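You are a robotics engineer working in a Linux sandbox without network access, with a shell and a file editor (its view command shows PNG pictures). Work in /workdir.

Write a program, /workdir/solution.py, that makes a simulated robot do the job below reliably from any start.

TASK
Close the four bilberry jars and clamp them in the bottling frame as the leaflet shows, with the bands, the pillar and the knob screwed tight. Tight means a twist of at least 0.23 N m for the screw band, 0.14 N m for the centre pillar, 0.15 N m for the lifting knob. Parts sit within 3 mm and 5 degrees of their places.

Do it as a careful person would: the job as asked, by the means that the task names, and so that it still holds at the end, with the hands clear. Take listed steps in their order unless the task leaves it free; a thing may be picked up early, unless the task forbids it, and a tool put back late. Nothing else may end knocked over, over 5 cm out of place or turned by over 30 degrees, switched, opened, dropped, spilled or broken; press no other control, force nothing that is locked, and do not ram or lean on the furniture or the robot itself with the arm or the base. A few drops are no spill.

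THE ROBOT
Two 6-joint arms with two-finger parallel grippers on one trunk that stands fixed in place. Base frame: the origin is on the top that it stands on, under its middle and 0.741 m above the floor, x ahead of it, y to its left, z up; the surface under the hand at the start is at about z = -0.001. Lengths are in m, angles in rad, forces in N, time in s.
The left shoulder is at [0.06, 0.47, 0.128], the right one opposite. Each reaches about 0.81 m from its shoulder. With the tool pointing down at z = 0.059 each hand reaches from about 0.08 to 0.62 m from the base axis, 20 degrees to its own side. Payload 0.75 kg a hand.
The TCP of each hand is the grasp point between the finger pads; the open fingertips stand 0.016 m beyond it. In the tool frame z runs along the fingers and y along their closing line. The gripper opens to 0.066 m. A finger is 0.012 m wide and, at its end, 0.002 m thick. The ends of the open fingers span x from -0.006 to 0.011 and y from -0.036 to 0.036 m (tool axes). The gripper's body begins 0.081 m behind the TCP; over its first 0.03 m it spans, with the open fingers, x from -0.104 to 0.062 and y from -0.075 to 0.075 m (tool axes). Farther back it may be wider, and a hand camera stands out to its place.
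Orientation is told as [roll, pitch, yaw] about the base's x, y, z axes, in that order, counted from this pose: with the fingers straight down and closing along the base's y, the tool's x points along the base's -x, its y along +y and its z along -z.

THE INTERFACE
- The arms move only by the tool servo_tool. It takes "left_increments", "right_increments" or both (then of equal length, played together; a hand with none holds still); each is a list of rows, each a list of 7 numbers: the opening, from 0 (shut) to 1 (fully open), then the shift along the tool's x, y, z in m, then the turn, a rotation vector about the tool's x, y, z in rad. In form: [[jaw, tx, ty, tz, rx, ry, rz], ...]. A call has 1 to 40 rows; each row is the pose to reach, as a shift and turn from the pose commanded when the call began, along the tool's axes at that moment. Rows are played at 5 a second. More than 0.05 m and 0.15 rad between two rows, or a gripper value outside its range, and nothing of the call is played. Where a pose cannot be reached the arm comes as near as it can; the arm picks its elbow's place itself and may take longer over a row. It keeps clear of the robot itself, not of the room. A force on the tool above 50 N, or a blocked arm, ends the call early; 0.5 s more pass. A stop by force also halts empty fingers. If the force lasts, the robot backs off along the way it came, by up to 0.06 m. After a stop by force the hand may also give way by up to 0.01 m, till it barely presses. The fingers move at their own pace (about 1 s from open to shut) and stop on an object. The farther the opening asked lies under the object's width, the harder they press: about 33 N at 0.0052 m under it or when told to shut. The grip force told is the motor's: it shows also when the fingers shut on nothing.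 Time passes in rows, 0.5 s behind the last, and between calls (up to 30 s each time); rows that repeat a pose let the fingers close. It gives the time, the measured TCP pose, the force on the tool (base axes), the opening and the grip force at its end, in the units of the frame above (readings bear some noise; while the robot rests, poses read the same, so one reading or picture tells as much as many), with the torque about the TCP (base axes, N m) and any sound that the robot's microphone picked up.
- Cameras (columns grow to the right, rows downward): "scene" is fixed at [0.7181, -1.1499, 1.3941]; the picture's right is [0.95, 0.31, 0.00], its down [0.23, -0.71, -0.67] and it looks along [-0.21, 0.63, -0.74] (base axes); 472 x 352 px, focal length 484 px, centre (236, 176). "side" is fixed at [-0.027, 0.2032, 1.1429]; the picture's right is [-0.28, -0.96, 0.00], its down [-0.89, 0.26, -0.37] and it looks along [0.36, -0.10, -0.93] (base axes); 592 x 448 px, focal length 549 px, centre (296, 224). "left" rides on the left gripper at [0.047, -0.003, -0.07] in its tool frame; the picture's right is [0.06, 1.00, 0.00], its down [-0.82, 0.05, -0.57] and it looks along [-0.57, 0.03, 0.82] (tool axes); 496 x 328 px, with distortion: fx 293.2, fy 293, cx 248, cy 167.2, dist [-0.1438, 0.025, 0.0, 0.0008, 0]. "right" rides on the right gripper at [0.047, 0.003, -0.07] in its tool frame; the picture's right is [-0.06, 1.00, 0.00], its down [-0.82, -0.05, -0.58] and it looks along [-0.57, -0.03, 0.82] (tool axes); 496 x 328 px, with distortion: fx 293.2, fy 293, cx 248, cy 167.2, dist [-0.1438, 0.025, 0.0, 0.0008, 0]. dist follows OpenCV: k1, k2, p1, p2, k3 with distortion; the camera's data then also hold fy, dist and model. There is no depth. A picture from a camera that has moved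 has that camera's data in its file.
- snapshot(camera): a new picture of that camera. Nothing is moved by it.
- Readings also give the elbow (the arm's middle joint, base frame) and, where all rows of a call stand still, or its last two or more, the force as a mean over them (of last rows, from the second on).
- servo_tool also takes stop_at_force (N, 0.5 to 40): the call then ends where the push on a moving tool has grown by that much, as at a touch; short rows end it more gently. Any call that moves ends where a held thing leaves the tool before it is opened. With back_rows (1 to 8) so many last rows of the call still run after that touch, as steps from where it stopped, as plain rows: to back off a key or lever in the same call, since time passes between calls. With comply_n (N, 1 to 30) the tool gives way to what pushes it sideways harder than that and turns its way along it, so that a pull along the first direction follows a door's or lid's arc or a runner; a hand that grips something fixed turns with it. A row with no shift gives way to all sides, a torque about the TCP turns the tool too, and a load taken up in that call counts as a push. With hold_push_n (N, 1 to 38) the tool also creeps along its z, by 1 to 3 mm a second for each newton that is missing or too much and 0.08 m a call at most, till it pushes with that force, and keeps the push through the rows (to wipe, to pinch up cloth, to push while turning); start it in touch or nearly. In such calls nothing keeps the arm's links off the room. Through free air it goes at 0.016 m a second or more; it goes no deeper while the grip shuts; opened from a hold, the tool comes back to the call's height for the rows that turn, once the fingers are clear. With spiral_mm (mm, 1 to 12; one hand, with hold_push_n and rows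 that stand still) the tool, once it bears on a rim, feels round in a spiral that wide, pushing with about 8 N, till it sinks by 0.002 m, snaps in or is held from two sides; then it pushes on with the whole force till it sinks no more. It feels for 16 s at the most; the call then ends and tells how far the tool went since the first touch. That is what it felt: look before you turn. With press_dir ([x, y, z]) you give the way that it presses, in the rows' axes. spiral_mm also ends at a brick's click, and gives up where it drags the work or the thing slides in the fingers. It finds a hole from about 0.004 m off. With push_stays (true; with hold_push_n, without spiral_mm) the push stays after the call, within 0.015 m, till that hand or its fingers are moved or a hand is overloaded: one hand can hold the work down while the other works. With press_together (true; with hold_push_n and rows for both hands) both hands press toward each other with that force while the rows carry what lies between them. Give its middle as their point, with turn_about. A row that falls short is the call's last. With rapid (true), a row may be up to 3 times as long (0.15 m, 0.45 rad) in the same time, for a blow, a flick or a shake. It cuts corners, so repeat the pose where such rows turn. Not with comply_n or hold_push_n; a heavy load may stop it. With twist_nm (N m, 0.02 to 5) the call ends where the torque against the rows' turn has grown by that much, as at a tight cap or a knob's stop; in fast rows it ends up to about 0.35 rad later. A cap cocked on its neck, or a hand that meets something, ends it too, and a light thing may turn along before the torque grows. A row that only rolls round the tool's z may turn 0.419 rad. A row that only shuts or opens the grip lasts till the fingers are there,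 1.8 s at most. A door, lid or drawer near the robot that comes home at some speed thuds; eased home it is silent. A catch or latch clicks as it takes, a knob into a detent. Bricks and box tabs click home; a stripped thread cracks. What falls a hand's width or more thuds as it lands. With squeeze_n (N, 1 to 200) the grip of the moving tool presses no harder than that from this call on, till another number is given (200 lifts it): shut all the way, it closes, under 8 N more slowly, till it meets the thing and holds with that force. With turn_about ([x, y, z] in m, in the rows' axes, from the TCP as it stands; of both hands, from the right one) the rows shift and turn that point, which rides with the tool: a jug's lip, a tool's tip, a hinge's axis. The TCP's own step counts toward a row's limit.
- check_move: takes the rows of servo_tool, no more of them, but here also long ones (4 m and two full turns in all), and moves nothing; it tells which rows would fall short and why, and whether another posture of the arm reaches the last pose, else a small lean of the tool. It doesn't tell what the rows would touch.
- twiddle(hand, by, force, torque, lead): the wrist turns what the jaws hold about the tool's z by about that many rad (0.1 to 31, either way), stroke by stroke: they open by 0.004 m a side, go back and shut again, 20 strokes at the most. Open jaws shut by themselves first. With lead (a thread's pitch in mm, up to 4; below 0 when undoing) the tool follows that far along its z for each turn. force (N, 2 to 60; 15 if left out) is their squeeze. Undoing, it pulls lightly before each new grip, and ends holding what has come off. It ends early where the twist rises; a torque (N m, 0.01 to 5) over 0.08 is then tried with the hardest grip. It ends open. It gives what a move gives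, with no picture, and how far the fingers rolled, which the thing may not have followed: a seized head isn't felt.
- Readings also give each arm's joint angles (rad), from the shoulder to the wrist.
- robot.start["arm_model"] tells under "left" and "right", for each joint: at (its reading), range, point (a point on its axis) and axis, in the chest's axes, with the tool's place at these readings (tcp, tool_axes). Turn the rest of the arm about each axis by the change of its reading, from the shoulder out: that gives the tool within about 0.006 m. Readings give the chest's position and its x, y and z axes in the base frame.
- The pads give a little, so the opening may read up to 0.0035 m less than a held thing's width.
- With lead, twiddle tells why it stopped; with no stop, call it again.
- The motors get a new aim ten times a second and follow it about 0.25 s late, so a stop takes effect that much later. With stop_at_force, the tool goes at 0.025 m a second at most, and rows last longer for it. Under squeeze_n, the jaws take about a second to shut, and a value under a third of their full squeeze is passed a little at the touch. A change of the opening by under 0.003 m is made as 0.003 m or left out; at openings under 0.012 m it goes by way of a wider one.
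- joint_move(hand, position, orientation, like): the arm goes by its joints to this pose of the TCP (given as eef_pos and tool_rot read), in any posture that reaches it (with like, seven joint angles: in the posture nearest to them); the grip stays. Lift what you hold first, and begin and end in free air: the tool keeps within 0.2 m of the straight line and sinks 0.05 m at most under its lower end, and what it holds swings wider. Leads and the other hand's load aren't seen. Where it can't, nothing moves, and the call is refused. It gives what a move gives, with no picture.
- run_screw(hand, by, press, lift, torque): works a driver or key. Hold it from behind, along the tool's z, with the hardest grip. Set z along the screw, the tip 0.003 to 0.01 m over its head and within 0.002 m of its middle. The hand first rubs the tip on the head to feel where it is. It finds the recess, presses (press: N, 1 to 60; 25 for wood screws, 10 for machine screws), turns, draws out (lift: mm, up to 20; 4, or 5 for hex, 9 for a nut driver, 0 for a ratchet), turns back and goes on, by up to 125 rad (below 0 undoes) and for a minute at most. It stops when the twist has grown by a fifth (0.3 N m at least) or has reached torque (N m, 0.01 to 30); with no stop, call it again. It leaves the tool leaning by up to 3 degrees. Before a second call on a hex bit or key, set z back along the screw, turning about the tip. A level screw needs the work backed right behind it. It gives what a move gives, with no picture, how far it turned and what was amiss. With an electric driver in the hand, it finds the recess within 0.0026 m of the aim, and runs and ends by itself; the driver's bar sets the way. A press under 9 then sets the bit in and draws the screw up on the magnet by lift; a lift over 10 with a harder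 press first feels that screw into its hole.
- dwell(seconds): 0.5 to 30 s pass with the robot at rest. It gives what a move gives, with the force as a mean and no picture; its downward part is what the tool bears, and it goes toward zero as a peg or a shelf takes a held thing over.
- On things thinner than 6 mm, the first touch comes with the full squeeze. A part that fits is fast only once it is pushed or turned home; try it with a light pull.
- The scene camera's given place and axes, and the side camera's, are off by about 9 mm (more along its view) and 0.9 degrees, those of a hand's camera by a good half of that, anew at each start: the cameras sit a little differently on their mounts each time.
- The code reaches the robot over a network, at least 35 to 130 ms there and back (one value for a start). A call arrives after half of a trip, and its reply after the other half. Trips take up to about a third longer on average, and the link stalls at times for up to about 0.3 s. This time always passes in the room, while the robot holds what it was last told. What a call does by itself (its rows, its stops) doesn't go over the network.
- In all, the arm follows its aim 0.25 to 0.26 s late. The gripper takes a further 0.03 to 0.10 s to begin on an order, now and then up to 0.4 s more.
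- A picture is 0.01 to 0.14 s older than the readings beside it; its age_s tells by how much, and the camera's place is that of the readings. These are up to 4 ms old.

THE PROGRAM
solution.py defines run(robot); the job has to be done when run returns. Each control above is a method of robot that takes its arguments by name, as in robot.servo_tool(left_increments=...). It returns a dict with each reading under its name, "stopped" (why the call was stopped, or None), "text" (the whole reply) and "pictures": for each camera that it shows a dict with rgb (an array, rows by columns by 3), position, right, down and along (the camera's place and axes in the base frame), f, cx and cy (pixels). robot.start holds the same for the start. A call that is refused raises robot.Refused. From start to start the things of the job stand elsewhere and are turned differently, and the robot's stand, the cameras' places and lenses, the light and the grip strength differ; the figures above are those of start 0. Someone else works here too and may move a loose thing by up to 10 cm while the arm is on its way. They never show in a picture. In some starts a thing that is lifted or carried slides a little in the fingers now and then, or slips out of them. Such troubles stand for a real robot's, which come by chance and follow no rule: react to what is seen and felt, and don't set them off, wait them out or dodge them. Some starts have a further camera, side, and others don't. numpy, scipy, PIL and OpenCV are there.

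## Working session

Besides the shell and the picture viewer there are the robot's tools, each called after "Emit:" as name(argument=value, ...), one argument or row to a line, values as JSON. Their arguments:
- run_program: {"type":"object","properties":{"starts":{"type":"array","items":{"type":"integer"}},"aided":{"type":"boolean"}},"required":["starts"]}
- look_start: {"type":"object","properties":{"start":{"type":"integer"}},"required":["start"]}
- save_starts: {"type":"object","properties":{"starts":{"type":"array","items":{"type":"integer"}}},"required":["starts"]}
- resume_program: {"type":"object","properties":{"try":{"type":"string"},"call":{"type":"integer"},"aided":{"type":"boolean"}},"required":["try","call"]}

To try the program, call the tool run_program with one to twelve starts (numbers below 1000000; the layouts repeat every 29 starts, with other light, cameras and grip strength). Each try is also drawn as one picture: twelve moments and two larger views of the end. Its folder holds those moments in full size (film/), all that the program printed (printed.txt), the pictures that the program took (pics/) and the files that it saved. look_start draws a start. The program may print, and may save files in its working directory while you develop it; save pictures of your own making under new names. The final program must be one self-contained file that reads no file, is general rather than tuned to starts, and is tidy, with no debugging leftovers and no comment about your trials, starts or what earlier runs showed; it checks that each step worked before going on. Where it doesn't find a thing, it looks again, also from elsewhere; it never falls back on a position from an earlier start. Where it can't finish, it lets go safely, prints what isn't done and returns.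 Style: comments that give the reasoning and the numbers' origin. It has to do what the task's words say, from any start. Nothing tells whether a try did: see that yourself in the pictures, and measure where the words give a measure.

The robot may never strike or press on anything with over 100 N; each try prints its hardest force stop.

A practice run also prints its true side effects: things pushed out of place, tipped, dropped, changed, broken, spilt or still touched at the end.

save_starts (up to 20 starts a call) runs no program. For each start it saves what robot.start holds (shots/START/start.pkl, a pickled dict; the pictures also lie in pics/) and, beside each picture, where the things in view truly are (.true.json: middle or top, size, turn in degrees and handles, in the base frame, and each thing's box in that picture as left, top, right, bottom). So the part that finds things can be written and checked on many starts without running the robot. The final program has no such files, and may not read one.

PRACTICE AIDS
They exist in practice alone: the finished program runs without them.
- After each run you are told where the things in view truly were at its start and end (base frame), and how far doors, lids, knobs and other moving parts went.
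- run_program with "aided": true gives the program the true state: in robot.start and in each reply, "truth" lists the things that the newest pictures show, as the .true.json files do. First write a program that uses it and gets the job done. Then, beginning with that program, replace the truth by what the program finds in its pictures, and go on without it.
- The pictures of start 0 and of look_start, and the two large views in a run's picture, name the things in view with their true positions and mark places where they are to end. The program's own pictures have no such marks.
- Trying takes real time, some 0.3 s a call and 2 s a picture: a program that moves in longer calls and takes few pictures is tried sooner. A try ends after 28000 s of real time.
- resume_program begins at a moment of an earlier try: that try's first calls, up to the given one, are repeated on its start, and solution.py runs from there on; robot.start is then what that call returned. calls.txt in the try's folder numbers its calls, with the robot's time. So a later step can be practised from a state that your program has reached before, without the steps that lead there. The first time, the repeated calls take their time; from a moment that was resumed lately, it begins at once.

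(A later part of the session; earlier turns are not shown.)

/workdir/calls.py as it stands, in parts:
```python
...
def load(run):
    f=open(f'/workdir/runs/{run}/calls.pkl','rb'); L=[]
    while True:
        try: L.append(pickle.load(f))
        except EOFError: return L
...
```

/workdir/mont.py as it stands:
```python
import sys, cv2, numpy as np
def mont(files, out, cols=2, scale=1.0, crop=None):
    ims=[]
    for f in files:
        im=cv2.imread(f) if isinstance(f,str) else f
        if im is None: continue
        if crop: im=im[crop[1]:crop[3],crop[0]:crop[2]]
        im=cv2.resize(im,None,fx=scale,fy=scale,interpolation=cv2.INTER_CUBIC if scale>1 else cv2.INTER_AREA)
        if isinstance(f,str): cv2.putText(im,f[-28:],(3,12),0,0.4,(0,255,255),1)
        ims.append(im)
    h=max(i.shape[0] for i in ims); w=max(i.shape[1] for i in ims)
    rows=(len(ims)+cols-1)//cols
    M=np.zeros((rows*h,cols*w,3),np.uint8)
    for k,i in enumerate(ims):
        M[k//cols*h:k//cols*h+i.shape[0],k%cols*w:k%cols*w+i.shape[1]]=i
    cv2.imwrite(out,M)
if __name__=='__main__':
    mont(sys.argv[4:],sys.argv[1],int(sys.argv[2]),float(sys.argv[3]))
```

```bash
cd /workdir && cat src/d_view.py src/e_calib.py; cat lab.py; cat calls.py
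```

```text
# ----------------------------------------------------------------------------------------
# Measuring in a picture
# ----------------------------------------------------------------------------------------

# The corners of a finger's outline as its camera sees it: tool axes, y from the pad outward.
FINGER = np.array([[15, 15.4, -15], [9, 0.3, 16.8], [-1, -0.1, 15.9], [-18.1, 4.75, -30]]) * MM
EDGE_NOISE = 0.3  # pixels


def sample(image, pixels):
    """The image at fractional pixels, which come as an array of rows."""
    return cv2.remap(image, np.ascontiguousarray(pixels, np.float32), None, cv2.INTER_LINEAR,
                     borderMode=cv2.BORDER_REPLICATE)


class Fingers:
    """The two fingers as a shape that can be looked for, to tell where the camera sits."""

    def __init__(self, width):
        self.outlines = np.array([(FINGER + [0, width / 2, 0]) * [1, side, 1] for side in (1, -1)])

    def edges(self, _eye):
        sides = np.diff(self.outlines, axis=1)[:, :, None]
        points = self.outlines[:, :-1, None] + np.linspace(0.12, 0.88, 12)[:, None] * sides
        return points.reshape(-1, 3), unit(np.broadcast_to(sides, points.shape).reshape(-1, 3))


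class View:
    """A picture of a hand camera, with what its arm read at that moment."""

    def __init__(self, arm, picture):
        self.arm, self.angles, self.read_pose, self.width = arm, arm.angles, arm.read_pose, arm.width
        # The lens data count from a pixel's corner, arrays from its middle.
        self.lens = np.array([[picture["f"], 0, picture["cx"] - 0.5],
                              [0, picture.get("fy", picture["f"]), picture["cy"] - 0.5], [0, 0, 1]])
        self.distortion = np.array(picture.get("dist", np.zeros(5)), float)
        self.image = cv2.GaussianBlur(np.asarray(picture["rgb"], np.float32), (0, 0), 0.7)
        slopes = [cv2.Sobel(self.image, cv2.CV_32F, *order, scale=1 / 8) for order in ((1, 0), (0, 1))]
        squares = (slopes[0] + 1j * slopes[1]) ** 2
        power = abs(squares).sum(2)
        # Twice the angle of each edge's normal, as a vector whose length is 1 on the crest of a
        # clear edge and falls to 0 beside it and in the grain, which the median power measures.
        doubled = squares.sum(2) / (cv2.dilate(power, np.ones((3, 3))) + 6 * np.median(power))
        self.grooves = np.dstack([doubled.real, doubled.imag]).astype(np.float32)
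        self.wobble = np.zeros(6)  # what the calibration leaves of this one pose's error
        self.update()

    def update(self):
        tcp, tool = self.arm.true_pose(self.angles, self.read_pose)
        self.tcp, self.tool = tcp + self.wobble[:3], rotation(self.wobble[3:]) @ tool
        shift, turn = self.arm.mount()
        self.eye, self.axes = self.tcp + self.tool @ shift, self.tool @ turn

    def project(self, points):
        local = (points - self.eye) @ self.axes
        x, y = np.moveaxis(np.clip(local[..., :2] / np.maximum(local[..., 2:], 1e-3), -1.6, 1.6), -1, 0)
        k1, k2, p1, p2, k3 = self.distortion
        r2 = x * x + y * y
        radial = 1 + r2 * (k1 + r2 * (k2 + r2 * k3)) + 2 * (p1 * y + p2 * x)
        return np.stack([x * radial + p2 * r2, y * radial + p1 * r2], -1) * np.diag(self.lens)[:2] + self.lens[:2, 2]

    def rays(self, pixels):
        """Lines of sight in the camera's axes."""
        flat = cv2.undistortPointsIter(pixels.reshape(-1, 1, 2), self.lens, self.distortion, None, None,
                                       (cv2.TERM_CRITERIA_COUNT, 20, 0))
        return unit(np.column_stack([flat[:, 0], np.ones(len(flat))]))

    def shows(self, points, others=()):
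        """Whether points lie in the picture, and neither behind a finger nor behind `others`."""
        pixels = self.project(points)
        shown = ((pixels > 3) & (pixels < np.array(self.image.shape[1::-1]) - 4)).all(-1)
        local, eye = (points - self.tcp) @ self.tool, self.arm.mount()[0]
        sight = unit(local - eye)
        for side, outline in zip((1, -1), Fingers(self.width).outlines - eye):
            outward = side * unit(np.cross(outline[:-1], outline[1:]))
            shown &= (sight @ outward.T > 0.012).any(-1) | (side * local[..., 1] < self.width / 2 - MM)
        for other in others:
            shown &= ~other.hides(points, self.eye)
        return shown

    def normals(self, points, tangents):
        """The pixels of edge points, and the edges' normals in the picture."""
        pixels = self.project(points)
        return pixels, unit(self.project(points + 1e-4 * tangents) - pixels)[..., ::-1] * [1, -1]

    def edges_near(self, pixels, normals, window):
        """For each point the best edge on its normal within `window` pixels, and its clearness."""
        steps = np.arange(-window - 1, window + 1.1, 0.5)
        line, along = pixels[:, None] + steps[:, None] * normals[:, None], normals[:, None, ::-1] * [1, -1]
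        colours = np.mean([sample(self.image, line + k * along) for k in (-1.2, 0, 1.2)], 0)
        slope = norm(colours[:, 2:] - colours[:, :-2])
        before, here, after = slope[:, :-2], slope[:, 1:-1], slope[:, 2:]
        clear = np.maximum(agreement(sample(self.grooves, line[:, 2:-2]), normals[:, None]), 0)
        clear *= (here >= before) & (here > after)
        pick = np.arange(len(line)), (clear * here**0.3 * np.exp(-(steps[2:-2] / window) ** 2)).argmax(1)
        summit = 0.25 * (before - after)[pick] / np.minimum((before - 2 * here + after)[pick], -1e-6)
        return pixels + (steps[2:-2][pick[1]] + np.clip(summit, -0.5, 0.5))[:, None] * normals, clear[pick]


def agreement(grooves, normals):
    """1 on a clear edge with this normal, -1 on one across it, 0 on a plain."""
    x, y = np.moveaxis(normals, -1, 0)
    return grooves[..., 0] * (x * x - y * y) + grooves[..., 1] * 2 * x * y


class Sighting:
    """A shape fitted to the edges of one picture.

    `spread` tells how far the guess may be off: shifts and turns, along `axes`. The result is
    `thing`; `seen` is the share of its edges in view, `support` the share of those found.
    """

    def __init__(self, view, guess, spread, others=(), axes=np.eye(3)):
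        self.view, self.guess, self.others = view, guess, others
        self.freedom = np.kron(np.eye(2), axes) * spread
        self.thing, self.support = guess, 0.0
        self.trace(guess)
        if len(self.points) > 15:
            self.settle(self.search())

    def trace(self, thing):
        points, tangents = thing.shape.edges((self.view.eye - thing.top) @ thing.axes)
        shown = self.view.shows(thing.at(points), self.others)
        self.points, self.tangents, self.seen = points[shown], tangents[shown], shown.mean()

    def search(self):
        """Breeds poses: the best of a random lot have offspring ever nearer to them."""
        view, guess, random = self.view, self.guess, np.random.default_rng(0)
        reach = norm(self.freedom[:3]).max() * view.lens[0, 0] / norm(guess.top - view.eye)
        lot = random.normal(size=(1200, 6))
        lot[0] = 0
        for step in (0.45, 0.25, 0.12, 0.06, 0.02, 0):
            grooves = cv2.GaussianBlur(view.grooves, (0, 0), np.clip(reach * step / 4, 0.5, 4))
            twists, every = lot @ self.freedom.T, 1 + len(self.points) // 90
            turns = np.swapaxes(rotation(twists[:, 3:]) @ guess.axes, 1, 2)
            pixels, normals = view.normals(guess.top + twists[:, None, :3] + self.points[::every] @ turns,
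                                           self.tangents[::every] @ turns)
            match = agreement(sample(grooves, pixels), normals).mean(1)
            best = lot[np.argsort(-match * np.exp(-0.01 * (lot**2).sum(1)))[:20]]
            lot = np.vstack([best, np.repeat(best, 20, 0) + step * random.normal(size=(400, 6))])
            # Round edges outvote the faint ones that tell a jar's turn, so that is tried anew.
            lot[20::3, 5] = random.normal(size=134)
        return best[0]

    def settle(self, state):
        """Least squares on the nearest edges, with ever less patience for strays."""
        for window in (4, 3, 2, 1.5, 1.5):
            self.thing = self.guess.moved(self.freedom @ state)
            self.trace(self.thing)
            if len(self.points) < 8:
                return
            pixels, normals = self.view.normals(self.thing.at(self.points), self.tangents @ self.thing.axes.T)
            found, self.clear = self.view.edges_near(pixels, normals, window)
            # Each edge is kept as the plane through it and the camera.
            self.planes = unit(np.cross(self.view.rays(found), self.view.rays(found + normals[:, ::-1] * [1, -1])))
            for _ in range(3):
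                misses, slopes, weights = self.equations(self.thing, window / 4)
                slopes = slopes @ self.freedom
                state = state - np.linalg.solve((slopes.T * weights) @ slopes + np.eye(6),
                                                (slopes.T * weights) @ misses + state)
                self.thing = self.guess.moved(self.freedom @ state)
        self.support = np.mean((abs(misses) < 0.9) & (self.clear > 0.25))

    def equations(self, thing, patience):
        """How far each edge is missed (pixels), how that changes as the thing moves, and weights."""
        offsets, planes = self.points @ thing.axes.T, self.planes @ self.view.axes.T
        sight = thing.top + offsets - self.view.eye
        planes = planes * (self.view.lens[0, 0] / norm(sight))[:, None]
        misses = (planes * sight).sum(1)
        # Neighbouring points err alike, so four of them count as one.
        weights = self.clear / (1 + (misses / patience) ** 2) / (4 * EDGE_NOISE**2)
        return misses, np.hstack([planes, np.cross(offsets, planes)]), weights


# ----------------------------------------------------------------------------------------
# Calibrating the arms
# ----------------------------------------------------------------------------------------


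class Calibration:
    """Adjusts the arms' errors, the table's height and the places of things that were seen
    from several poses, until all sightings agree (a bundle adjustment)."""

    # How large each unknown is expected to be. The tool is told to be off by 2 to 6 degrees
    # in all, a hand camera by about 5 mm and half a degree, the table by up to 1 cm.
    ARM = np.array([0.02, 0.01, 0.01, 0.05, 0.035, 0.035] + [0.004] * 3 + [0.008] * 3 + [0.007] * 6)
    WOBBLE = np.array([0.0003] * 3 + [0.001] * 3)
    TABLE = 0.01

    def __init__(self, arms):
        self.arms, self.table = arms, 0.0
        self.evidence = []  # pairs of a sighting and the thing that it shows; None for fingers

    def add_fingers(self, view):
        sighting = Sighting(view, Thing(Fingers(view.width), view.tcp, view.tool), self.ARM[12:])
        if sighting.support > 0.6:
            self.evidence.append((sighting, None))

    def solve(self, patiences=(30, 10, 3, 1, 1)):
        views = list(dict.fromkeys(sighting.view for sighting, _ in self.evidence))
        things = list(dict.fromkeys(thing for _, thing in self.evidence if thing))
        sizes = [[self.TABLE]] + [self.ARM] * len(self.arms) + [self.WOBBLE] * len(views)
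        sizes += [[0.05, 0.05, 0, 0, 0, 0.1 * bool(thing.shape.sides)] for thing in things]
        scale = np.concatenate(sizes)
        slots = dict(zip([self, *self.arms, *views, *things],
                         np.split(np.arange(len(scale)), np.cumsum([len(size) for size in sizes]))))
        for patience in patiences:
            state = np.concatenate([[self.table], *(arm.errors for arm in self.arms),
                                    *(view.wobble for view in views), np.zeros(6 * len(things))]) / (scale + 1e-12)
            stiffness = np.ones(len(scale))
            for view in views:  # a view that fits badly may stray, and so pulls little
                stiffness[slots[view]] = 1 / (1 + (state[slots[view]] ** 2).sum() / (30 * patience))
            matrix, pull = np.diag(stiffness), stiffness * state
            for sighting, thing in self.evidence:
                used, motions = self.motions(sighting.view, thing, slots)
                shown = thing or Thing(None, sighting.view.tcp, sighting.view.tool)
                misses, slopes, weights = sighting.equations(shown, patience)
                slopes = slopes @ motions * scale[used]
                matrix[np.ix_(used, used)] += (slopes.T * weights) @ slopes
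                pull[used] += (slopes.T * weights) @ misses
            step = -np.linalg.solve(matrix, pull) * scale
            self.table += step[0]
            for arm in self.arms:
                arm.errors = arm.errors + step[slots[arm]]
            for view in views:
                view.wobble = view.wobble + step[slots[view]]
                view.update()
            for thing in things:
                moved = thing.moved(step[slots[thing]])
                thing.top, thing.axes = moved.top + step[0] * UP, moved.axes

    def motions(self, view, thing, slots):
        """The unknowns that bear on a sighting, and how each moves the thing against the camera."""
        top = thing.top if thing else view.tcp
        mount = -carried(top - view.eye) @ np.kron(np.eye(2), view.tool)
        if not thing:
            return slots[view.arm][12:], mount
        tool, foot = -carried(top - view.tcp), -carried(top - view.arm.links.shoulder)
        joints = tool @ view.arm.links.jacobian(view.angles)
        return (np.concatenate([slots[self], slots[view.arm], slots[view], slots[thing]]),
                np.hstack([np.eye(6)[:, 2:3], joints, foot, mount, tool, np.eye(6)]))


# offline helpers
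import glob,pickle,json,time,sys,os
exec(''.join(open(f).read() for f in sorted(glob.glob('/workdir/src/*.py'))))
from calls import load
from mont import mont
np.set_printoptions(precision=2,suppress=True,linewidth=200)
class Fake:
    def __init__(s,start): s.start=start
RUNS={**{s:f'008_start{s}' for s in (0,1,3,5,8,11,14,17,20,22,25,26)},2:'007_start2',27:'007_start27'}
def views_of(run):
    L=load(run); rb=Fake(L[0][2]); arms={n:Arm(rb,n) for n in('left','right')}; V=[]
    for k,kw,r in L[1:]:
        if k=='snapshot':
            v=View(arms[kw['camera']],r['pictures'][kw['camera']]); v.rgb=r['pictures'][kw['camera']]['rgb']; v.truth=r.get('truth'); V.append(v)
        elif 'left_eef_pos' in r:
            for a in arms.values(): a.read(r)
    return list(arms.values()),V
def old_views():
    rb=Fake(pickle.load(open('shots/1/start.pkl','rb'))); arms={n:Arm(rb,n) for n in('left','right')}; V=[]
    for l in pickle.load(open('runs/004_start1/log.pkl','rb')):
        if l.get('pic') is None: continue
        a=arms[l['n']]; a.angles=a.links.angles(np.insert(l['q'],2,0)); a.read_pose=(np.array(l['p']),np.array(l['R'])); a.width=l['w']
        v=View(a,l['pic']); v.rgb=l['pic']['rgb']; V.append(v)
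    return list(arms.values()),V
def draw(s,size=360,thing=None,pad=1.25,txt=''):
    v=s.view; t=thing or s.thing; P=v.project(t.at(s.points)); 
    if len(P)==0: return np.zeros((size,size,3),'u1')
    c=(P.max(0)+P.min(0))/2; h=max((P.max(0)-P.min(0)).max()*pad/2,12); k=size/2/h
    M=np.array([[-k,0,size/2+k*c[0]],[0,-k,size/2+k*c[1]]]); im=cv2.warpAffine(np.ascontiguousarray(v.rgb[...,::-1]),M,(size,size),flags=cv2.INTER_CUBIC)
    ok=np.ones(len(P),bool)
    if hasattr(s,'planes') and len(s.planes)==len(P): ok=(abs(s.equations(t,1)[0])<.9)&(s.clear>.25)
    for p,o in zip(P,ok): cv2.circle(im,tuple(int(x) for x in np.round(16*(M@np.r_[p,1]))),16,(0,255,0) if o else (0,0,255),-1,cv2.LINE_AA,4)
    cv2.putText(im,'%s %.2f %.2f'%(txt,s.support,s.seen),(2,12),0,.45,(0,255,255),1); return im
def truth_of(st):
    T={}
    for f in glob.glob(f'shots/{st}/pics/*.true.json'):
        d=json.load(open(f)); d=d if isinstance(d,list) else d.get('things',d)
        for t in d: T[(t['name'],tuple(t['centre']))]=t
    return list(T.values())
SH={'bottling frame':FRAME,'bilberry jar':JAR,'sealing ring':RING,'glass disc':DISC,'screw band':BAND,'keeper plate':PLATE}
def true_things(st,table):
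    return [Thing(SH[t['name']],[*t['centre'][:2],table+(0.028 if t['name']=='sealing ring' else SH[t['name']].height)],about_z(np.radians(t['yaw']))) for t in truth_of(st)]
def calib_truth(st,av=None):
    arms,V=av or views_of(RUNS[st]); C=Calibration(arms)
    for a in arms:
        for v in [v for v in V if v.arm is a][1:8:3]: C.add_fingers(v)
    C.solve(); T=true_things(st,0.0); fr=[t for t in T if t.shape is FRAME][0]; done=set()
    for sp in ([.015,.015,.015,.03,.03,.04],[.004]*3+[.01]*3):
        for v in V:
            v.update()
            if v in done: continue
            s=Sighting(v,fr,sp)
            if s.support>.7 and s.seen>.3: C.evidence.append((s,fr)); done.add(v)
        C.solve()
    for v in V: v.update()
    for t in T:
        if t is not fr: t.top[2]+=C.table
    return arms,V,C,T,fr
def rim_ids(s):
    sh=s.thing.shape; P=s.points/MM; ids=np.zeros(len(P),int); best=np.full(len(P),1e9); up=abs(s.tangents[:,2])>.5
    for i,((o,_),d,h) in enumerate(sh.rims):
        e=norm(P[:,None,:2]-o).min(1)+abs(P[:,2]+d)+up*100; ids[e<best]=i; best=np.minimum(e,best)
    for i,((o,_),a,b) in enumerate(sh.walls):
        e=norm(P[:,None,:2]-o).min(1)+(~up)*100; ids[e<best]=i+len(sh.rims); best=np.minimum(e,best)
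    out=np.where(up[:,None],unit(P*[1,1,0]),np.cross(s.tangents,UP)); return ids,out
def analyse(Cs,base=[1e-6]*6,lens=[1e-6]*3,link=1e-6,wob=None,zs=1e-6,show=True,pat=.7,armsd=None,grip=[1e-6]*6,dh=1e-6,common=[1e-6]*6):
    # one linear step with extra unknowns, shapes shared by all calibrations
    idx={}; sc=[]; st=[]
    def slot(k,s,v=None):
        if k not in idx: idx[k]=np.arange(len(sc),len(sc)+len(s)); sc.extend(s); st.extend(np.zeros(len(s)) if v is None else v)
        return idx[k]
    rows=[]
    for C in Cs:
        for s,t in C.evidence:
            v=s.view; a=v.arm; sl={C:slot(C,[.01],[C.table]),a:slot(a,C.ARM if armsd is None else armsd,a.errors),v:slot(v,C.WOBBLE if wob is None else wob,v.wobble)}
            if t: sl[t]=slot(t,[.05,.05,zs,1e-6,1e-6,.1 if t.shape.sides else 1e-6])
            u,M=C.motions(v,t,sl); m,J,w=s.equations(t or Thing(None,v.tcp,v.tool),1e9); U=[u]; A=[J@M]
            if t:
                U.append(slot((a,'base'),base)); A.append(-J@carried(t.top-a.links.shoulder))
                el,wr,tc,_,_=a.links.chain(v.angles); U.append(slot((a,'link'),[link]*2)); A.append(-J[:,:3]@unit(np.array([el-a.links.shoulder,wr-el])).T)
                U.append(slot((a,'grip'),grip)); A.append(-J@carried(t.top-v.tcp)@np.kron(np.eye(2),v.tool))
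                U.append(slot((C.arms[0],'common'),common)); A.append(-J@carried(t.top))
                U.append(slot((a,'gain'),[dh]*6)); A.append(-J@carried(t.top-v.tcp)@a.links.jacobian(v.angles)*(v.angles-[-a.side,.3,1.3,0,1.6,0]))
                sh=t.shape; n=len(sh.rims)+len(sh.walls); ids,out=rim_ids(s); oh=np.eye(n)[ids]
                U+=[slot((sh,'r'),[1e-6 if sh is FRAME else .001]+[.001]*(n-1)),slot((sh,'depth'),[1e-6]+[.002]*(n-1)),slot((sh,'top'),[1e-6 if sh is BAND else .003])]
                A+=[oh*(J[:,:3]*(out@t.axes.T)).sum(1)[:,None],-oh*J[:,2:3],J[:,2:3]]
                X=(t.at(s.points)-v.eye)@v.axes; X=unit(X); pl=s.planes*293
                U.append(slot((a,'lens'),lens)); A.append(np.c_[(pl[:,:2]*X[:,:2]).sum(1),pl[:,:2]*X[:,2:]])
            rows.append((np.concatenate(U),np.hstack(A),m,w))
    sc=np.array(sc); st=np.array(st); x=np.zeros(len(sc))
    for p in (3,1.5,pat,pat,pat):
        H=np.eye(len(sc)); g=st/sc; g=g.copy(); cost=0
        for u,A,m,w in rows:
            r=m+A@x[u]; ww=w/(1+(r/p)**2); B=A*sc[u]; H[np.ix_(u,u)]+=(B.T*ww)@B; g[u]+=(B.T*ww)@m; cost+=(w*p*p*np.log1p((r/p)**2)).sum()
        cost+=(((st+x)/sc)**2).sum(); x=-np.linalg.solve(H,g)*sc
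    W=np.array([(st+x)[i] for k,i in idx.items() if isinstance(k,View)]); print('cost %.0f  evid %.0f'%(cost,cost+np.linalg.slogdet(H)[1]),'wob',W.std(0)*1e3)
    if show:
        for k,i in idx.items():
            if isinstance(k,tuple) and sc[i].max()>2e-6 and (show>1 or isinstance(k[0],Shape)): print(k[0].name,k[1],x[i]*1e3)
            if isinstance(k,Arm) and show>1: print(k.name,(st+x)[i]*1e3)
    return idx,x
def add_parts(C,V,T,fr,kinds,sps=(.006,.003),far=.5,sup=.7):
    for sp in sps:
        C.evidence=[e for e in C.evidence if e[1] in(None,fr)]
        for t in T:
            if t.shape not in kinds: continue
            for v in V:
                if norm(v.eye-t.top)>far: continue
                s=Sighting(v,t,[sp,sp,.002,0,0,.3*(t.shape is PILLAR)+.02*(t.shape is JAR)],[o for o in T if o is not t and o.shape in(JAR,PILLAR)])
                if s.support>sup and s.seen>.6: C.evidence.append((s,t)); s.rel=(v.axes.T@(s.thing.top-v.eye),v.axes.T@s.thing.axes)
        C.solve((10,3,1,1,1,1))
        for v in V: v.update()
        for s,t in C.evidence:
            if hasattr(s,'rel'): s.thing=Thing(t.shape,s.view.eye+s.view.axes@s.rel[0],s.view.axes@s.rel[1])
def start1():
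    arms,V=old_views(); a2,V2=views_of(RUNS[1])
    for v in V2: v.arm=arms[v.arm.name=='right']
    arms,VV,C,T,fr=calib_truth(1,(arms,V+V2))
    for t in T:
        if t is not fr: t.top[0]-=.007
    T+=[Thing(KNOB,[.5096,.2475,C.table+KNOB.height]),Thing(PILLAR,[.4585,.124,C.table+PILLAR.height])]
    return arms,VV,C,T,fr
def hough(pairs,rs,ds,outline=lambda r:circle(r,48),minang=0):
    # pairs: (view,thing). mean edge agreement for each (depth, radius), near and far halves
    H=np.zeros((2,len(ds),len(rs))); N=H.copy()
    O=np.array([outline(r)[0] for r in rs]); n=outline(1)[1]; tg=np.cross(UP,np.pad(n,[(0,0),(0,1)]))
    P=np.concatenate([np.broadcast_to(O,(len(ds),)+O.shape),np.broadcast_to(-ds[:,None,None,None],(len(ds),)+O.shape[:2]+(1,))],-1).reshape(-1,len(n),3)*MM
    for v,t in pairs:
        e=(v.eye-t.top)@t.axes; W=t.at(P); px,nn=v.normals(W,tg@t.axes.T); ag=agreement(sample(v.grooves,px),nn); ok=v.shows(W); f=(unit(e[:2]-P[...,:2])*n).sum(-1)
        for k,sg in enumerate((1,-1)):
            m=ok&(f*sg>.1); H[k]+=(ag*m).sum(1).reshape(H.shape[1:]); N[k]+=m.sum(1).reshape(H.shape[1:])
    return H/np.maximum(N,1)
def heat(H,rs,ds,k=8,txt=''):
    im=cv2.applyColorMap(np.clip(H/max(H.max(),.3)*255,0,255).astype('u1'),cv2.COLORMAP_TURBO); sx=k*(rs[1]-rs[0])*2; sy=k*(ds[1]-ds[0]); im=cv2.resize(im,None,fx=sx,fy=sy,interpolation=cv2.INTER_CUBIC)
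    pk=(H==ndimage.maximum_filter(H,5))&(H>.55*H.max()); out=sorted([(round(float(H[i,j]),2),float(round(rs[j],2)),float(round(ds[i],2))) for i,j in zip(*np.nonzero(pk))])[::-1][:8]; print(txt,out)
    for j,r in enumerate(rs):
        if abs(r%5)<1e-6: cv2.putText(im,'|%d'%r,(int((j+.5)*sx)-2,10),0,.35,(255,255,255),1)
    for i,d in enumerate(ds):
        if abs(d%10)<1e-6: cv2.putText(im,'-%d'%d,(0,int((i+.5)*sy)+4),0,.35,(255,255,255),1)
    return im
def coloured(arms,V):
    for a in arms:
        tt=table_tint([v for v in V if v.arm is a])
        for v in V:
            if v.arm is a: v.colours=Colours(v,tt)
LOG=[]
def log(*a): LOG.append(a)
def seen_of(run):
    L=load(run); f=open(f'/workdir/runs/{run}/seen/all.pkl','rb'); S=[]
    while True:
        try: S.append(pickle.load(f))
        except EOFError: break
    rb=Fake(pickle.load(open('/workdir/shots/0/start.pkl','rb'))); off=int(open(f'/workdir/runs/{run}/log.txt').read(4)) if 'arm_model' not in L[0][2] or L[0][2].get('time',0)>0 else 0
    for s in S:
        r=L[s['call']-off][2]; a=Arm(rb,s['arm']); a.errors=s['errors']; a.angles=s['angles']; a.read_pose=s['read_pose']; a.width=s['width']
        s['arm_']=a; s['pic']=r['pictures'][s['arm']]; s['truth']=r.get('truth')
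    return S
def view_of(s):
    v=View(s['arm_'],s['pic']); v.rgb=s['pic']['rgb']; return v
def moves(run,ids,name='right'):
    L=load(run); off=int(open(f'/workdir/runs/{run}/log.txt').read(4)) if L[0][2].get('time')!=0 else 0
    a=Arm(Fake(pickle.load(open('/workdir/shots/0/start.pkl','rb'))),name); prev=None
    for i in ids:
        k,kw,r=L[i-off]
        if name+'_eef_pos' not in r: continue
        a.read(r); q=a.links.solve(*a.read_pose); p,R=a.read_pose
        if prev and name+'_increments' in kw:
            row=np.array(kw[name+'_increments'][-1]); c=a.links.solve(prev[1]+prev[2]@row[1:4],prev[2]@rotation(row[4:]))-prev[0]
            print(i,len(kw[name+'_increments']),'cmd',(c*1e3).round(0),'dq',((q-prev[0])*1e3).round(0),'dp',((p-prev[1])@about_z(q[0])*1e3).round(1),'F',(a.force@about_z(q[0])).round(0),a.width)
        else: print(i,k,q)
        prev=(q,p,R)
def data(run,name):
    L=load(run); off=int(open(f'/workdir/runs/{run}/log.txt').read(4)) if L[0][2].get('time')!=0 else 0
    a=Arm(Fake(pickle.load(open('/workdir/shots/0/start.pkl','rb'))),name); a.read(L[0][2]); cmd=a.read_pose; seg=0; D=[]
    for i,(k,kw,r) in enumerate(L):
        if i==0 or name+'_eef_pos' not in r: continue
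        a.read(r); n=0
        if k=='joint_move' and kw['hand']==name: cmd=(np.array(kw['position']),Rotation.from_euler('xyz',kw['orientation']).as_matrix()@DOWN); seg+=1
        elif name+'_increments' in kw:
            n=len(kw[name+'_increments']); row=np.array(kw[name+'_increments'][-1]); cmd=(cmd[0]+cmd[1]@row[1:4],cmd[1]@rotation(row[4:]))
            if r['stopped']: cmd=a.read_pose; seg+=1
        else: continue
        q=a.links.solve(*a.read_pose); el,wr,tcp,R,ax=a.links.chain(q); J=a.links.jacobian(q)
        D.append(dict(i=i+off,n=n,seg=seg,c=a.links.solve(*cmd),tau=(carried(wr-tcp)@J).T@np.r_[a.force,a.moment],lev=a.links.levers(q),q=q,w=a.width))
    return D
def joints(run,name,lo,hi):
    D=[d for d in data(run,name) if lo<=d['i']<=hi]; p=D[0]; print('q',p['q'])
    for d in D[1:]:
        f=lambda v:' '.join('%4.0f'%x for x in v)
        print(d['i'],'%2d'%d['n'],'dc',f((d['c']-p['c'])*1e3),'| dq',f((d['q']-p['q'])*1e3),'| tau',f(d['tau']*100)); p=d
BYNAME={s.name:s for s in (FRAME,JAR,RING,DISC,BAND,PILLAR,PLATE,KNOB,RACK,SPOT)}
def radii(v,t,others=(),sp=None):
    s=Sighting(v,t,sp if sp is not None else [.002,.002,.003,0,0,.02],others)
    if s.support<.6: return None
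    ids,out=rim_ids(s); n=len(t.shape.rims)+len(t.shape.walls); ray=s.thing.top-v.eye; t2=Thing(t.shape,v.eye+ray*(t.top-v.eye)[2]/ray[2],s.thing.axes)
    w=s.equations(s.thing,.7)[2]; m,J,_=s.equations(t2,1); A=np.c_[J[:,:2],np.eye(n)[ids]*(J[:,:3]*(out@t2.axes.T)).sum(1)[:,None]]*MM
    x=-np.linalg.solve((A.T*w)@A+np.diag([.01,.01]+[.3]*n),(A.T*w)@m); return np.r_[norm(ray)*1e3,(s.thing.top-t.top)[2]*1e3,x[2:]]
import pickle,sys,numpy as np
def load(run):
    f=open(f'/workdir/runs/{run}/calls.pkl','rb'); L=[]
    while True:
        try: L.append(pickle.load(f))
        except EOFError: return L
if __name__=='__main__':
    from mont import mont
    L=load(sys.argv[1]); P=[list(r['pictures'].values())[0]['rgb'][::-1,::-1,::-1] for k,kw,r in L if k=='snapshot']
    ids=eval(sys.argv[5]) if len(sys.argv)>5 else range(len(P))
    mont([np.ascontiguousarray(P[i]) for i in ids],sys.argv[2],int(sys.argv[3]),float(sys.argv[4]))
```

```bash
cd /workdir && W=170 ./lg 037_start2 'RESULT|SCREWED|STIR|tight' ; W=170 ./lg 037_start13 'RESULT.*band|SCREWED|STIR|found.*pillar|SEARCH'
```

```text
 77 RESULT jar ex 0.1 [0.12 -0.17 -1.29] tilt 1.1 sup 0.71 | TRUE off 3 top 88 tilt 0 fr -75 [362. -22.]
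108 RESULT jar ex 0.8 [-0. 0.22 -0.36] tilt 0.5 sup 0.72 | TRUE off 3 top 88 tilt 0 fr -75 [362. -22.]
139 RESULT jar ex 0.8 [0.48 0.26 -0.46] tilt 0.8 sup 0.69 | TRUE off 2 top 88 tilt 0 fr -75 [362. -22.]
167 RESULT jar ex -0.3 [-0.93 0.97 -0.18] tilt 0.5 sup 0.58 | TRUE off 4 top 88 tilt 0 fr -75 [362. -22.]
215 RESULT ring ex 0.4 [-0.7 0.17 -0.78] tilt 1.2 sup 0.92 | TRUE off 0 top 1 tilt 0 fr -75 [362. -22.]
264 RESULT ring ex -0.3 [0.88 -0.68 -0.96] tilt 0.5 sup 0.91 | TRUE off 1 top 1 tilt 0 fr -75 [362. -22.]
317 RESULT ring ex -5.1 [0.07 -0.35 -0.9] tilt 1.0 sup 0.94 | TRUE off 1 top 1 tilt 0 fr -75 [362. -22.]
367 RESULT ring ex -4.8 [0.12 -0.4 -1.16] tilt 0.3 sup 0.85 | TRUE off 1 top 1 tilt 0 fr -75 [362. -22.]
393 RESULT glass disc ex -0.3 [1.32 0.45 -2.21] tilt 1.3 sup 0.95 | TRUE off 0 top 6 tilt 0 fr -75 [362. -22.]
417 RESULT glass disc ex -1.6 [0.73 0.25 -2.25] tilt 0.7 sup 1.00 | TRUE off 1 top 6 tilt 0 fr -75 [362. -22.]
443 RESULT glass disc ex -1.0 [-0.54 1.07 -2.17] tilt 1.7 sup 0.95 | TRUE off 0 top 6 tilt 0 fr -75 [362. -22.]
489 RESULT glass disc ex -4.4 [-0.18 1.13 -1.3] tilt 0.8 sup 0.76 | TRUE off 1 top 6 tilt 0 fr -75 [362. -22.]
528 tight R 2.239 tq 0.02 [-2. -3. -1.] 0.051
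529 tight R 2.260 tq 0.13 [-1. -1. 1.] 0.051
530 tight R 2.269 tq 0.45 [0. 0. -1.] 0.051
530 SCREWED screw band 12.83
535 RESULT screw band ex -0.2 [1.06 2.52 0.04] tilt 0.6 sup 0.74 | TRUE off 0 top 7 tilt 0 fr -75 [362. -22.]
579 tight R 2.311 tq 0.06 [3. 4. 4.] 0.0512
580 tight R 2.335 tq 0.03 [-2. -4. 0.] 0.0512
581 tight R 2.344 tq 0.44 [3. 6. 2.] 0.0512
581 SCREWED screw band 12.74
586 RESULT screw band ex -0.8 [-0.09 2.96 0.71] tilt 0.9 sup 0.88 | TRUE ? fr -75 [362. -22.]
628 tight R 2.302 tq 0.03 [-1. -1. 1.] 0.051
629 tight R 2.334 tq 0.04 [-2. -2. -0.] 0.051
630 tight R 2.342 tq 0.32 [-10. -13. -0.] 0.051
631 tight R 2.346 tq 0.42 [-11. -13. -1.] 0.051
631 SCREWED screw band 12.77
636 RESULT screw band ex -0.2 [0.2 2.01 -0.06] tilt 1.3 sup 0.84 | TRUE off 0 top 7 tilt 0 fr -75 [362. -22.]
699 SCREWED screw band None
704 RESULT screw band ex 0.0 [0.68 -2.27 1.64] tilt 0.2 sup 0.80 | TRUE ? fr -75 [362. -22.]
861 tight R 0.546 tq 0.15 [-3. -5. -0.] 0.0215
862 tight R 0.546 tq 0.20 [6. 8. 5.] 0.0215
863 tight R 0.553 tq 0.27 [5. 8. 5.] 0.0215
863 SCREWED centre pillar 18.57
868 RESULT centre pillar ex 0.3 [0.21 0.59 -0.01] tilt 0.7 sup 0.65 | TRUE ? fr -75 [361. -23.]
906 RESULT keeper plate ex 0.6 [0.66 0.76 -0.52] tilt 0.5 sup 0.85 | TRUE off 1 top 120 tilt 1 fr -75 [361. -23.]
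954 STIR 0.004
955 STIR 0.006
956 STIR 0.008
1018 tight R 0.515 tq 0.14 [2. 1. 3.] 0.0375
1019 tight R 0.525 tq 0.12 [4. 5. 6.] 0.0375
1020 tight R 0.541 tq 0.16 [4. 8. 9.] 0.0375
1021 tight R 0.552 tq 0.18 [0. -0. 3.] 0.0375
1022 tight R 0.564 tq 0.17 [9. 12. 11.] 0.0375
1023 tight R 0.572 tq 0.11 [3. 6. 6.] 0.0375
1024 tight R 0.588 tq 0.17 [5. 8. 6.] 0.0375
1025 tight R 0.602 tq 0.18 [4. 7. 8.] 0.0375
1026 tight R 0.611 tq 0.15 [2. 4. 5.] 0.0375
1027 tight R 0.623 tq 0.14 [9. 12. 11.] 0.0375
1028 tight R 0.639 tq 0.18 [5. 7. 8.] 0.0375
1029 tight R 0.648 tq 0.15 [3. 4. 6.] 0.0375
1030 tight R 0.661 tq 0.17 [1. 4. 1.] 0.0375
1031 tight R 0.670 tq 0.16 [4. 4. 2.] 0.0375
1032 tight R 0.684 tq 0.22 [1. 3. -0.] 0.0375
1033 tight R 0.691 tq 0.15 [3. 4. 1.] 0.0375
1039 tight R 0.757 tq 0.25 [9. 12. 9.] 0.0375
1040 tight R 0.764 tq 0.14 [9. 12. 10.] 0.0375
1041 tight R 0.778 tq 0.21 [2. 3. 7.] 0.0375
1042 tight R 0.784 tq 0.12 [3. 3. 7.] 0.0375
1043 tight R 0.796 tq 0.25 [2. 2. 6.] 0.0375
1044 tight R 0.808 tq 0.27 [7. 10. 10.] 0.0375
1044 SCREWED lifting knob 37.48
1049 RESULT lifting knob ex 2.3 [-2.17 -2.85 0.82] tilt 1.1 sup 0.76 | TRUE ? fr -75 [360. -27.]
 48 found centre pillar 0 0.7651 [-166. -358. 59.49]
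 48 found centre pillar 0 0.76 [114. -642. 59.49]
 48 found centre pillar 0 0.6615 [-142. -266. 59.49]
 48 found centre pillar 0 0.6474 [-154. -314. 59.49]
 48 found centre pillar 0 0.6267 [146. 762. 59.49]
 48 found centre pillar 0 0.6069 [-158. -330. 59.49]
 48 found centre pillar 0 0.5731 [318. -710. 59.49]
 48 found centre pillar 0 0.5506 [454. -590. 59.49]
 57 SEARCH jar False [469.36 151.29 79.91]
177 SEARCH jar False [134. 110. 79.75]
569 SCREWED screw band 12.76
574 RESULT screw band ex -1.2 [0.11 2.39 -0.84] tilt 0.9 sup 0.82 | TRUE ? fr -104 [315. 15.]
630 SCREWED screw band 12.89
635 RESULT screw band ex -0.1 [-0.02 2.31 -0.69] tilt 0.3 sup 0.75 | TRUE off 0 top 7 tilt 0 fr -104 [315. 15.]
705 SCREWED screw band 12.85
710 RESULT screw band ex 1.0 [1.63 -0.22 0.27] tilt 0.9 sup 0.92 | TRUE off 0 top 7 tilt 0 fr -104 [315. 15.]
781 SCREWED screw band 12.95
786 RESULT screw band ex 0.4 [1.92 -1.28 0.59] tilt 0.5 sup 0.91 | TRUE ? fr -104 [315. 15.]
786 SEARCH centre pillar False [-166. -358. 59.49]
790 found centre pillar 0 0.6666 [-130. -246. 60.75]
790 found centre pillar 0 0.6593 [-158. -358. 60.75]
790 found centre pillar 0 0.6556 [-166. -390. 60.75]
790 found centre pillar 0 0.6545 [-134. -262. 60.75]
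790 found centre pillar 0 0.6514 [-162. -374. 60.75]
790 found centre pillar 0 0.6498 [-178. -438. 60.75]
790 found centre pillar 0 0.6472 [-174. -422. 60.75]
790 found centre pillar 0 0.6467 [-170. -406. 60.75]
790 found centre pillar 0 0.6456 [-182. -458. 60.75]
790 found centre pillar 0 0.6289 [-142. -298. 60.75]
790 found centre pillar 0 0.6177 [-110. -402. 60.75]
790 found centre pillar 0 0.6066 [-102. -134. 60.75]
790 SEARCH centre pillar False [114. -642. 59.49]
790 SEARCH centre pillar False [-142. -266. 59.49]
794 found centre pillar 0 0.7638 [6. -82. 60.75]
794 found centre pillar 0 0.6986 [-170. -382. 60.75]
794 found centre pillar 0 0.6556 [-178. -414. 60.75]
794 found centre pillar 0 0.655 [-122. -394. 60.75]
794 found centre pillar 0 0.651 [-174. -398. 60.75]
794 found centre pillar 0 0.6469 [-182. -430. 60.75]
794 found centre pillar 0 0.6166 [-98. -370. 60.75]
794 found centre pillar 0 0.5932 [6. -346. 60.75]
794 found centre pillar 0 0.5642 [-118. -378. 60.75]
794 found centre pillar 0 0.5041 [-110. -146. 60.75]
794 found centre pillar 0 0.4993 [-74. -54. 60.75]
794 found centre pillar 0 0.4913 [-78. -70. 60.75]
794 SEARCH centre pillar False [-154. -314. 59.49]
796 found centre pillar 0 0.7335 [-110. -182. 60.75]
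796 found centre pillar 0 0.6835 [-106. -358. 60.75]
796 found centre pillar 0 0.68 [-122. -226. 60.75]
796 found centre pillar 0 0.6645 [-154. -358. 60.75]
796 found centre pillar 0 0.6554 [-130. -266. 60.75]
796 found centre pillar 0 0.6548 [-126. -246. 60.75]
796 found centre pillar 0 0.6503 [-158. -374. 60.75]
796 found centre pillar 0 0.6483 [-138. -298. 60.75]
796 found centre pillar 0 0.6312 [-134. -278. 60.75]
796 found centre pillar 0 0.578 [-94. -122. 60.75]
796 found centre pillar 0 0.5716 [2. -350. 60.75]
796 found centre pillar 0 0.5335 [-90. -106. 60.75]
842 found centre pillar 0 0.8029 [-114. -366. 60.75]
842 found centre pillar 0 0.7529 [114. -642. 60.75]
842 found centre pillar 0 0.671 [-166. -370. 60.75]
842 found centre pillar 0 0.6547 [170. 754. 60.75]
842 found centre pillar 0 0.6523 [-162. -358. 60.75]
842 found centre pillar 0 0.6516 [-150. -310. 60.75]
842 found centre pillar 0 0.6061 [-158. -342. 60.75]
842 found centre pillar 0 0.6 [750. 430. 60.75]
842 found centre pillar 0 0.5965 [326. -714. 60.75]
842 found centre pillar 0 0.5324 [82. 726. 60.75]
842 SEARCH centre pillar True [-114. -366. 60.75]
845 found centre pillar 0 0.78 [-110. -258. 60.75]
845 found centre pillar 0 0.6796 [-86. -166. 60.75]
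845 found centre pillar 0 0.6753 [-78. -130. 60.75]
845 found centre pillar 0 0.6513 [-138. -370. 60.75]
845 found centre pillar 0 0.651 [-154. -430. 60.75]
845 found centre pillar 0 0.6505 [-162. -462. 60.75]
845 found centre pillar 0 0.6482 [-126. -322. 60.75]
845 found centre pillar 0 0.6467 [-146. -398. 60.75]
845 found centre pillar 0 0.6453 [-142. -382. 60.75]
845 found centre pillar 0 0.6444 [-122. -306. 60.75]
845 found centre pillar 0 0.6437 [-118. -290. 60.75]
845 found centre pillar 0 0.6423 [-134. -354. 60.75]
845 SEARCH centre pillar True [114. -642. 60.75]
845 SEARCH centre pillar True [-166. -370. 60.75]
847 found centre pillar 0 0.6719 [-130. -250. 60.75]
847 found centre pillar 0 0.6653 [-158. -362. 60.75]
847 found centre pillar 0 0.657 [-186. -470. 60.75]
847 found centre pillar 0 0.6565 [-134. -266. 60.75]
847 found centre pillar 0 0.6546 [-182. -458. 60.75]
847 found centre pillar 0 0.6528 [-162. -378. 60.75]
847 found centre pillar 0 0.651 [-166. -394. 60.75]
847 found centre pillar 0 0.6498 [-178. -438. 60.75]
847 found centre pillar 0 0.6475 [-170. -410. 60.75]
847 found centre pillar 0 0.6464 [-174. -426. 60.75]
847 found centre pillar 0 0.6297 [-146. -310. 60.75]
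847 found centre pillar 0 0.6294 [-154. -346. 60.75]
847 SEARCH centre pillar True [170. 754. 60.75]
852 found centre pillar 0 0.78 [162. 582. 60.75]
852 found centre pillar 0 0.5906 [306. 738. 60.75]
852 found centre pillar 0 0.4064 [262. 742. 60.75]
852 found centre pillar 0 0.4006 [94. 570. 60.75]
852 found centre pillar 0 0.3617 [66. 706. 60.75]
852 found centre pillar 0 0.2531 [106. 738. 60.75]
852 found centre pillar 0 0.2336 [78. 742. 60.75]
852 found centre pillar 0 0.2244 [206. 754. 60.75]
852 found centre pillar 0 0.2241 [190. 758. 60.75]
852 found centre pillar 0 0.2238 [218. 754. 60.75]
852 found centre pillar 0 0.2228 [238. 750. 60.75]
852 found centre pillar 0 0.2213 [158. 766. 60.75]
```

```bash
cd /workdir && python3 calls.py 037_start13 /tmp/m.jpg 4 0.75 "[2,3,4,5,6,7,13,14,15,16,17,18]"; W=170 ./lg 037_start2 '^6[5-9][0-9]|^70[0-4]' 'centre|lower|SEE' | tail -32
```

```text
655 pose [-2.67 0.04 0.55] tilt [-6. -5.] F [0. -4. 7.] w 0.0516
655 pose [-2.67 0.04 0.55] tilt [-6. -5.] F [0. -4. 7.] w 0.0516
659 ===== screw band left lean 0 cost 2.219 [158. 38. 12.81] [404.96 48.1 89.89]
670 shut [-0.59 1.16 -0.27] [-0. 2. 0.] 0.0521 19.4
680 pose [-1.28 0.32 12.] tilt [19. 5.] F [-8. 10. 1.] w 0.0521
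680 pose [-1.28 0.32 12.] tilt [19. 5.] F [-8. 10. 1.] w 0.0521
685 pose [1.95 0.72 6.03] tilt [-0. 4.] F [2. -2. 6.] w 0.052
687 stroke 2.64 R 2.56 [0.92 -1.81 3.65] [-12. -14.] [-1. 0. 5.] 0.052 | TRUE ? fr -75 [362. -22.]
694 stroke 7.88 R 2.57 [1.72 -1.92 -1.13] [-14. -13.] [6. -7. 11.] 0.052 | TRUE ? fr -75 [362. -22.]
699 SCREWED screw band None
704 RESULT screw band ex 0.0 [0.68 -2.27 1.64] tilt 0.2 sup 0.80 | TRUE ? fr -75 [362. -22.]
704 SAVED
```

View /tmp/m.jpg

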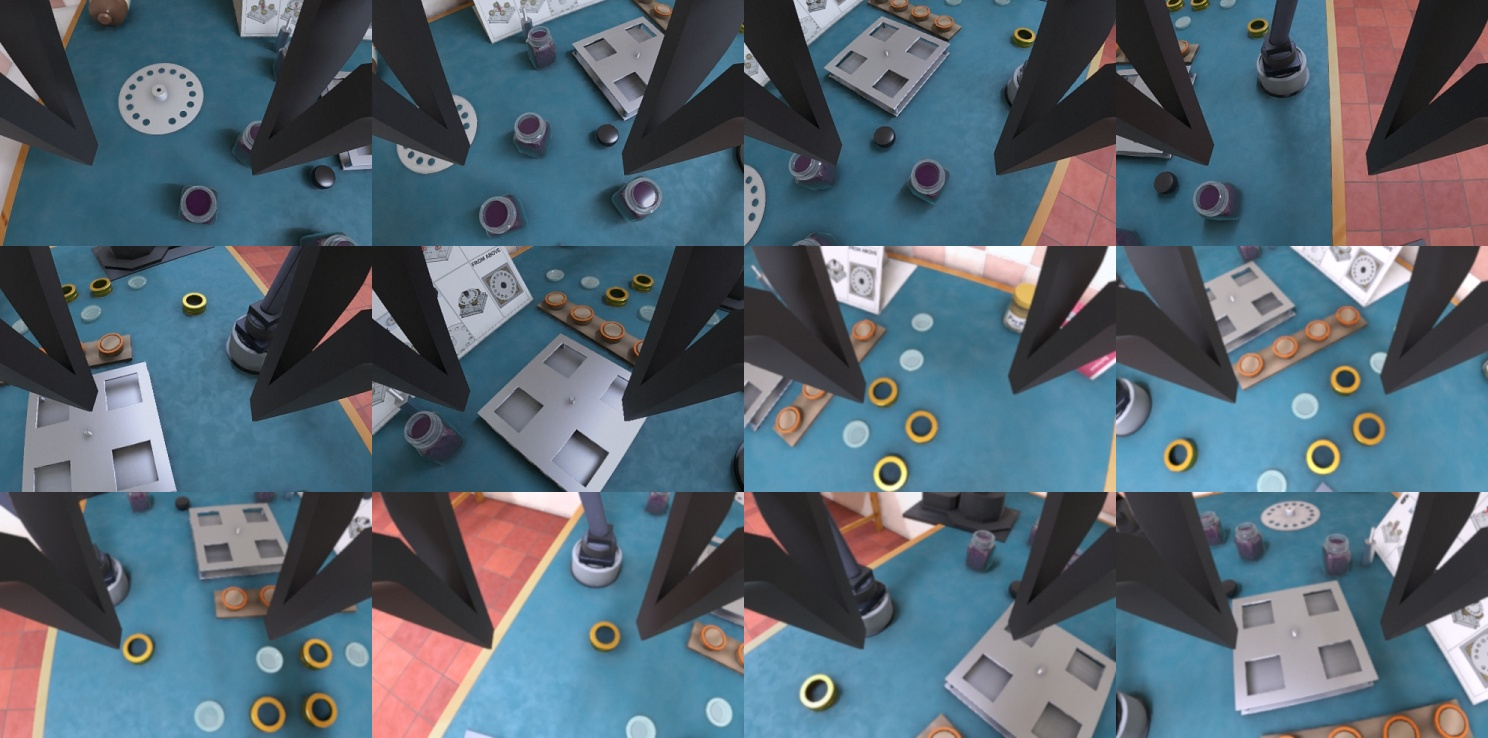

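```bash
cd /workdir && grep -E '^(68[5-9]|69[0-9]|70[0-4])' runs/037_start2/log.txt | grep -v SEE | cut -c1-210; python3 - <<'E'
from lab import *
L=load('037_start2')
for i in range(694,701): k,kw,r=L[i]; print(i,k,{a:b for a,b in kw.items() if 'incr' not in a},len(kw.get('left_increments',[])),kw.get('left_increments',[[0]])[-1][0],r.get('left_gripper_width'),r.get('left_grasp_force'),r.get('time'))
E
```

```text
685     lower 2.5 0.03047 2.796
685   pose [1.95 0.72 6.03] tilt [-0.  4.] F [ 2. -2.  6.] w 0.052
687   stroke 2.64 R 2.56 [ 0.92 -1.81  3.65] [-12. -14.] [-1.  0.  5.] 0.052 | TRUE ? fr -75 [362. -22.]
694   stroke 7.88 R 2.57 [ 1.72 -1.92 -1.13] [-14. -13.] [ 6. -7. 11.] 0.052 | TRUE ? fr -75 [362. -22.]
697     centre [-0.89  0.05]
699   SCREWED screw band None
704   RESULT screw band ex 0.0 [ 0.68 -2.27  1.64] tilt 0.2 sup 0.80 | TRUE ? fr -75 [362. -22.]
704 SAVED
704 ===== centre pillar left lean 0 cost 0.2162 [348.38 234.91  54.81] [158.   -10.    54.81]
694 servo_tool {'twist_nm': 0.12, 'squeeze_n': 20} 14 0.0 0.052 18.8 1316.0
695 servo_tool {'squeeze_n': 20} 2 0.0 0.052 18.4 1317.0
696 servo_tool {'squeeze_n': 20} 2 0.9696969696969697 0.064 0.1 1318.2
697 servo_tool {'squeeze_n': 20} 2 0.9696969696969697 0.064 0.0 1319.2
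698 servo_tool {'squeeze_n': 20} 15 0.9696969696969697 0.064 0.0 1322.9
699 servo_tool {'squeeze_n': 20} 2 0.0 0.0 10.0 1325.9
700 servo_tool {'squeeze_n': 20} 2 0.0 0.0 9.4 1326.9
```

```bash
cd /workdir && W=150 ./lg 037_start7 '=====|TROUBLE|RESULT|SEARCH|shut|found.*ring 0\.[3-9]' | sed -n '20,90p'
```

```text
190 RESULT jar ex 0.2 [-0.51 0.78 -1.6] tilt 1.9 sup 0.54 | TRUE off 1 top 88 tilt 0 fr -82 [321. -19.]
190 ===== ring right lean 0 cost 3.517 [367.53 -175.32 27.04] [134. 62. 3.54]
204 shut [2.05 -0.63 2.46] [-4. -3. -2.] 0.0444 0.1
216 ===== ring right lean 0.05 cost 0.6529 [134. 62. 3.54] [272. -82.67 89.11]
228 shut [-0.17 0.3 -0.87] [1. 11. 0.] 0.0032 14.2
246 RESULT ring ex -1.3 [1.94 -1.2 -1.] tilt 1.0 sup 0.88 | TRUE off 0 top 1 tilt 0 fr -82 [321. -19.]
246 ===== ring right lean 0 cost 1.25 [295.09 -191.61 27.04] [110. 86. 3.54]
259 shut [-0.69 0.75 2.25] [-0. -0. 0.] 0.0451 2
271 ===== ring left lean 0.05 cost 0.4234 [110. 86. 3.54] [255.55 28.57 88.94]
274 TROUBLE the ring is not where it was
274 SEARCH ring False [110. 86. 3.54]
280 found ring 0.5647 0.473 [-73.47 -284.98 9.3]
280 ===== ring right lean 0 cost 3.267 [440. -159.13 27.04] [110. 86. 3.54]
293 shut [0.3 1.18 2.68] [8. 6. 3.] 0.0455 2.6
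303 ===== ring left lean 0.05 cost 0.4234 [110. 86. 3.54] [255.55 28.57 88.94]
314 shut [0.16 0.93 0.55] [1. -0. 0.] 0.0035 14
330 RESULT ring ex -3.6 [-3.6 1.35 0.38] tilt 6.8 sup 0.87 | TRUE off 4 top 7 tilt 9 fr -82 [321. -19.]
330 TROUBLE the ring sits askew
330 ===== ring left lean 0 cost 0.4853 [251.76 29.9 89.7] [326. 158. 3.54]
341 shut [0.43 -0.85 2.53] [0. -1. -0.] 0.0042 15.8
352 ===== ring left lean 0 cost 0.3406 [326. 158. 3.54] [255.36 28.55 89.32]
356 TROUBLE the ring is not where it was
360 SEARCH ring False [322.19 162.04 2.44]
366 found ring 0.907 0.6224 [268.97 176.13 3.54]
366 ===== ring left lean 0 cost 0.1846 [268.97 176.13 3.54] [255.36 28.55 89.32]
378 shut [0.57 -0.66 1.43] [1. -2. 0.] 0.0038 15.3
396 RESULT ring ex -3.5 [-1.34 -0.12 -0.96] tilt 1.0 sup 0.95 | TRUE off 1 top 1 tilt 0 fr -82 [321. -19.]
396 ===== ring right lean 0 cost 3.512 [512.52 -142.98 27.04] [134. 62. 3.54]
410 shut [-1.13 0.71 2.23] [-1. -0. -1.] 0.0448 0
420 ===== ring right lean 0.05 cost 0.845 [134. 62. 3.54] [383.17 -66.95 89.49]
433 shut [1.16 -0.47 -1.27] [2. 15. 1.] 0.0038 14.1
447 RESULT ring ex -1.9 [1. -0.78 -1.29] tilt 0.8 sup 0.88 | TRUE off 1 top 1 tilt 0 fr -82 [321. -19.]
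447 ===== ring right lean 0.05 cost 124.3 [-73.47 -284.98 9.3] [110. 86. 3.54]
449 TROUBLE the ring needs another grip
449 ===== ring right lean 0.05 cost 124 [-67.57 -291.91 8.58] [110. 86. 3.54]
451 TROUBLE the ring is not where it was
451 SEARCH ring False [-67.57 -291.91 8.58]
453 found ring 0.7246 0.2966 [-88.09 -246.88 4.86]
453 ===== ring right lean 0.05 cost 124.1 [-88.09 -246.88 4.86] [110. 86. 3.54]
455 TROUBLE the ring needs another grip
455 ===== ring right lean 0.05 cost 124.1 [-90.5 -248.39 3.89] [110. 86. 3.54]
468 shut [1.77 -1.23 4.64] [-2. 4. -1.] 0 21.7
468 TROUBLE the fingers did not close properly on the ring
```

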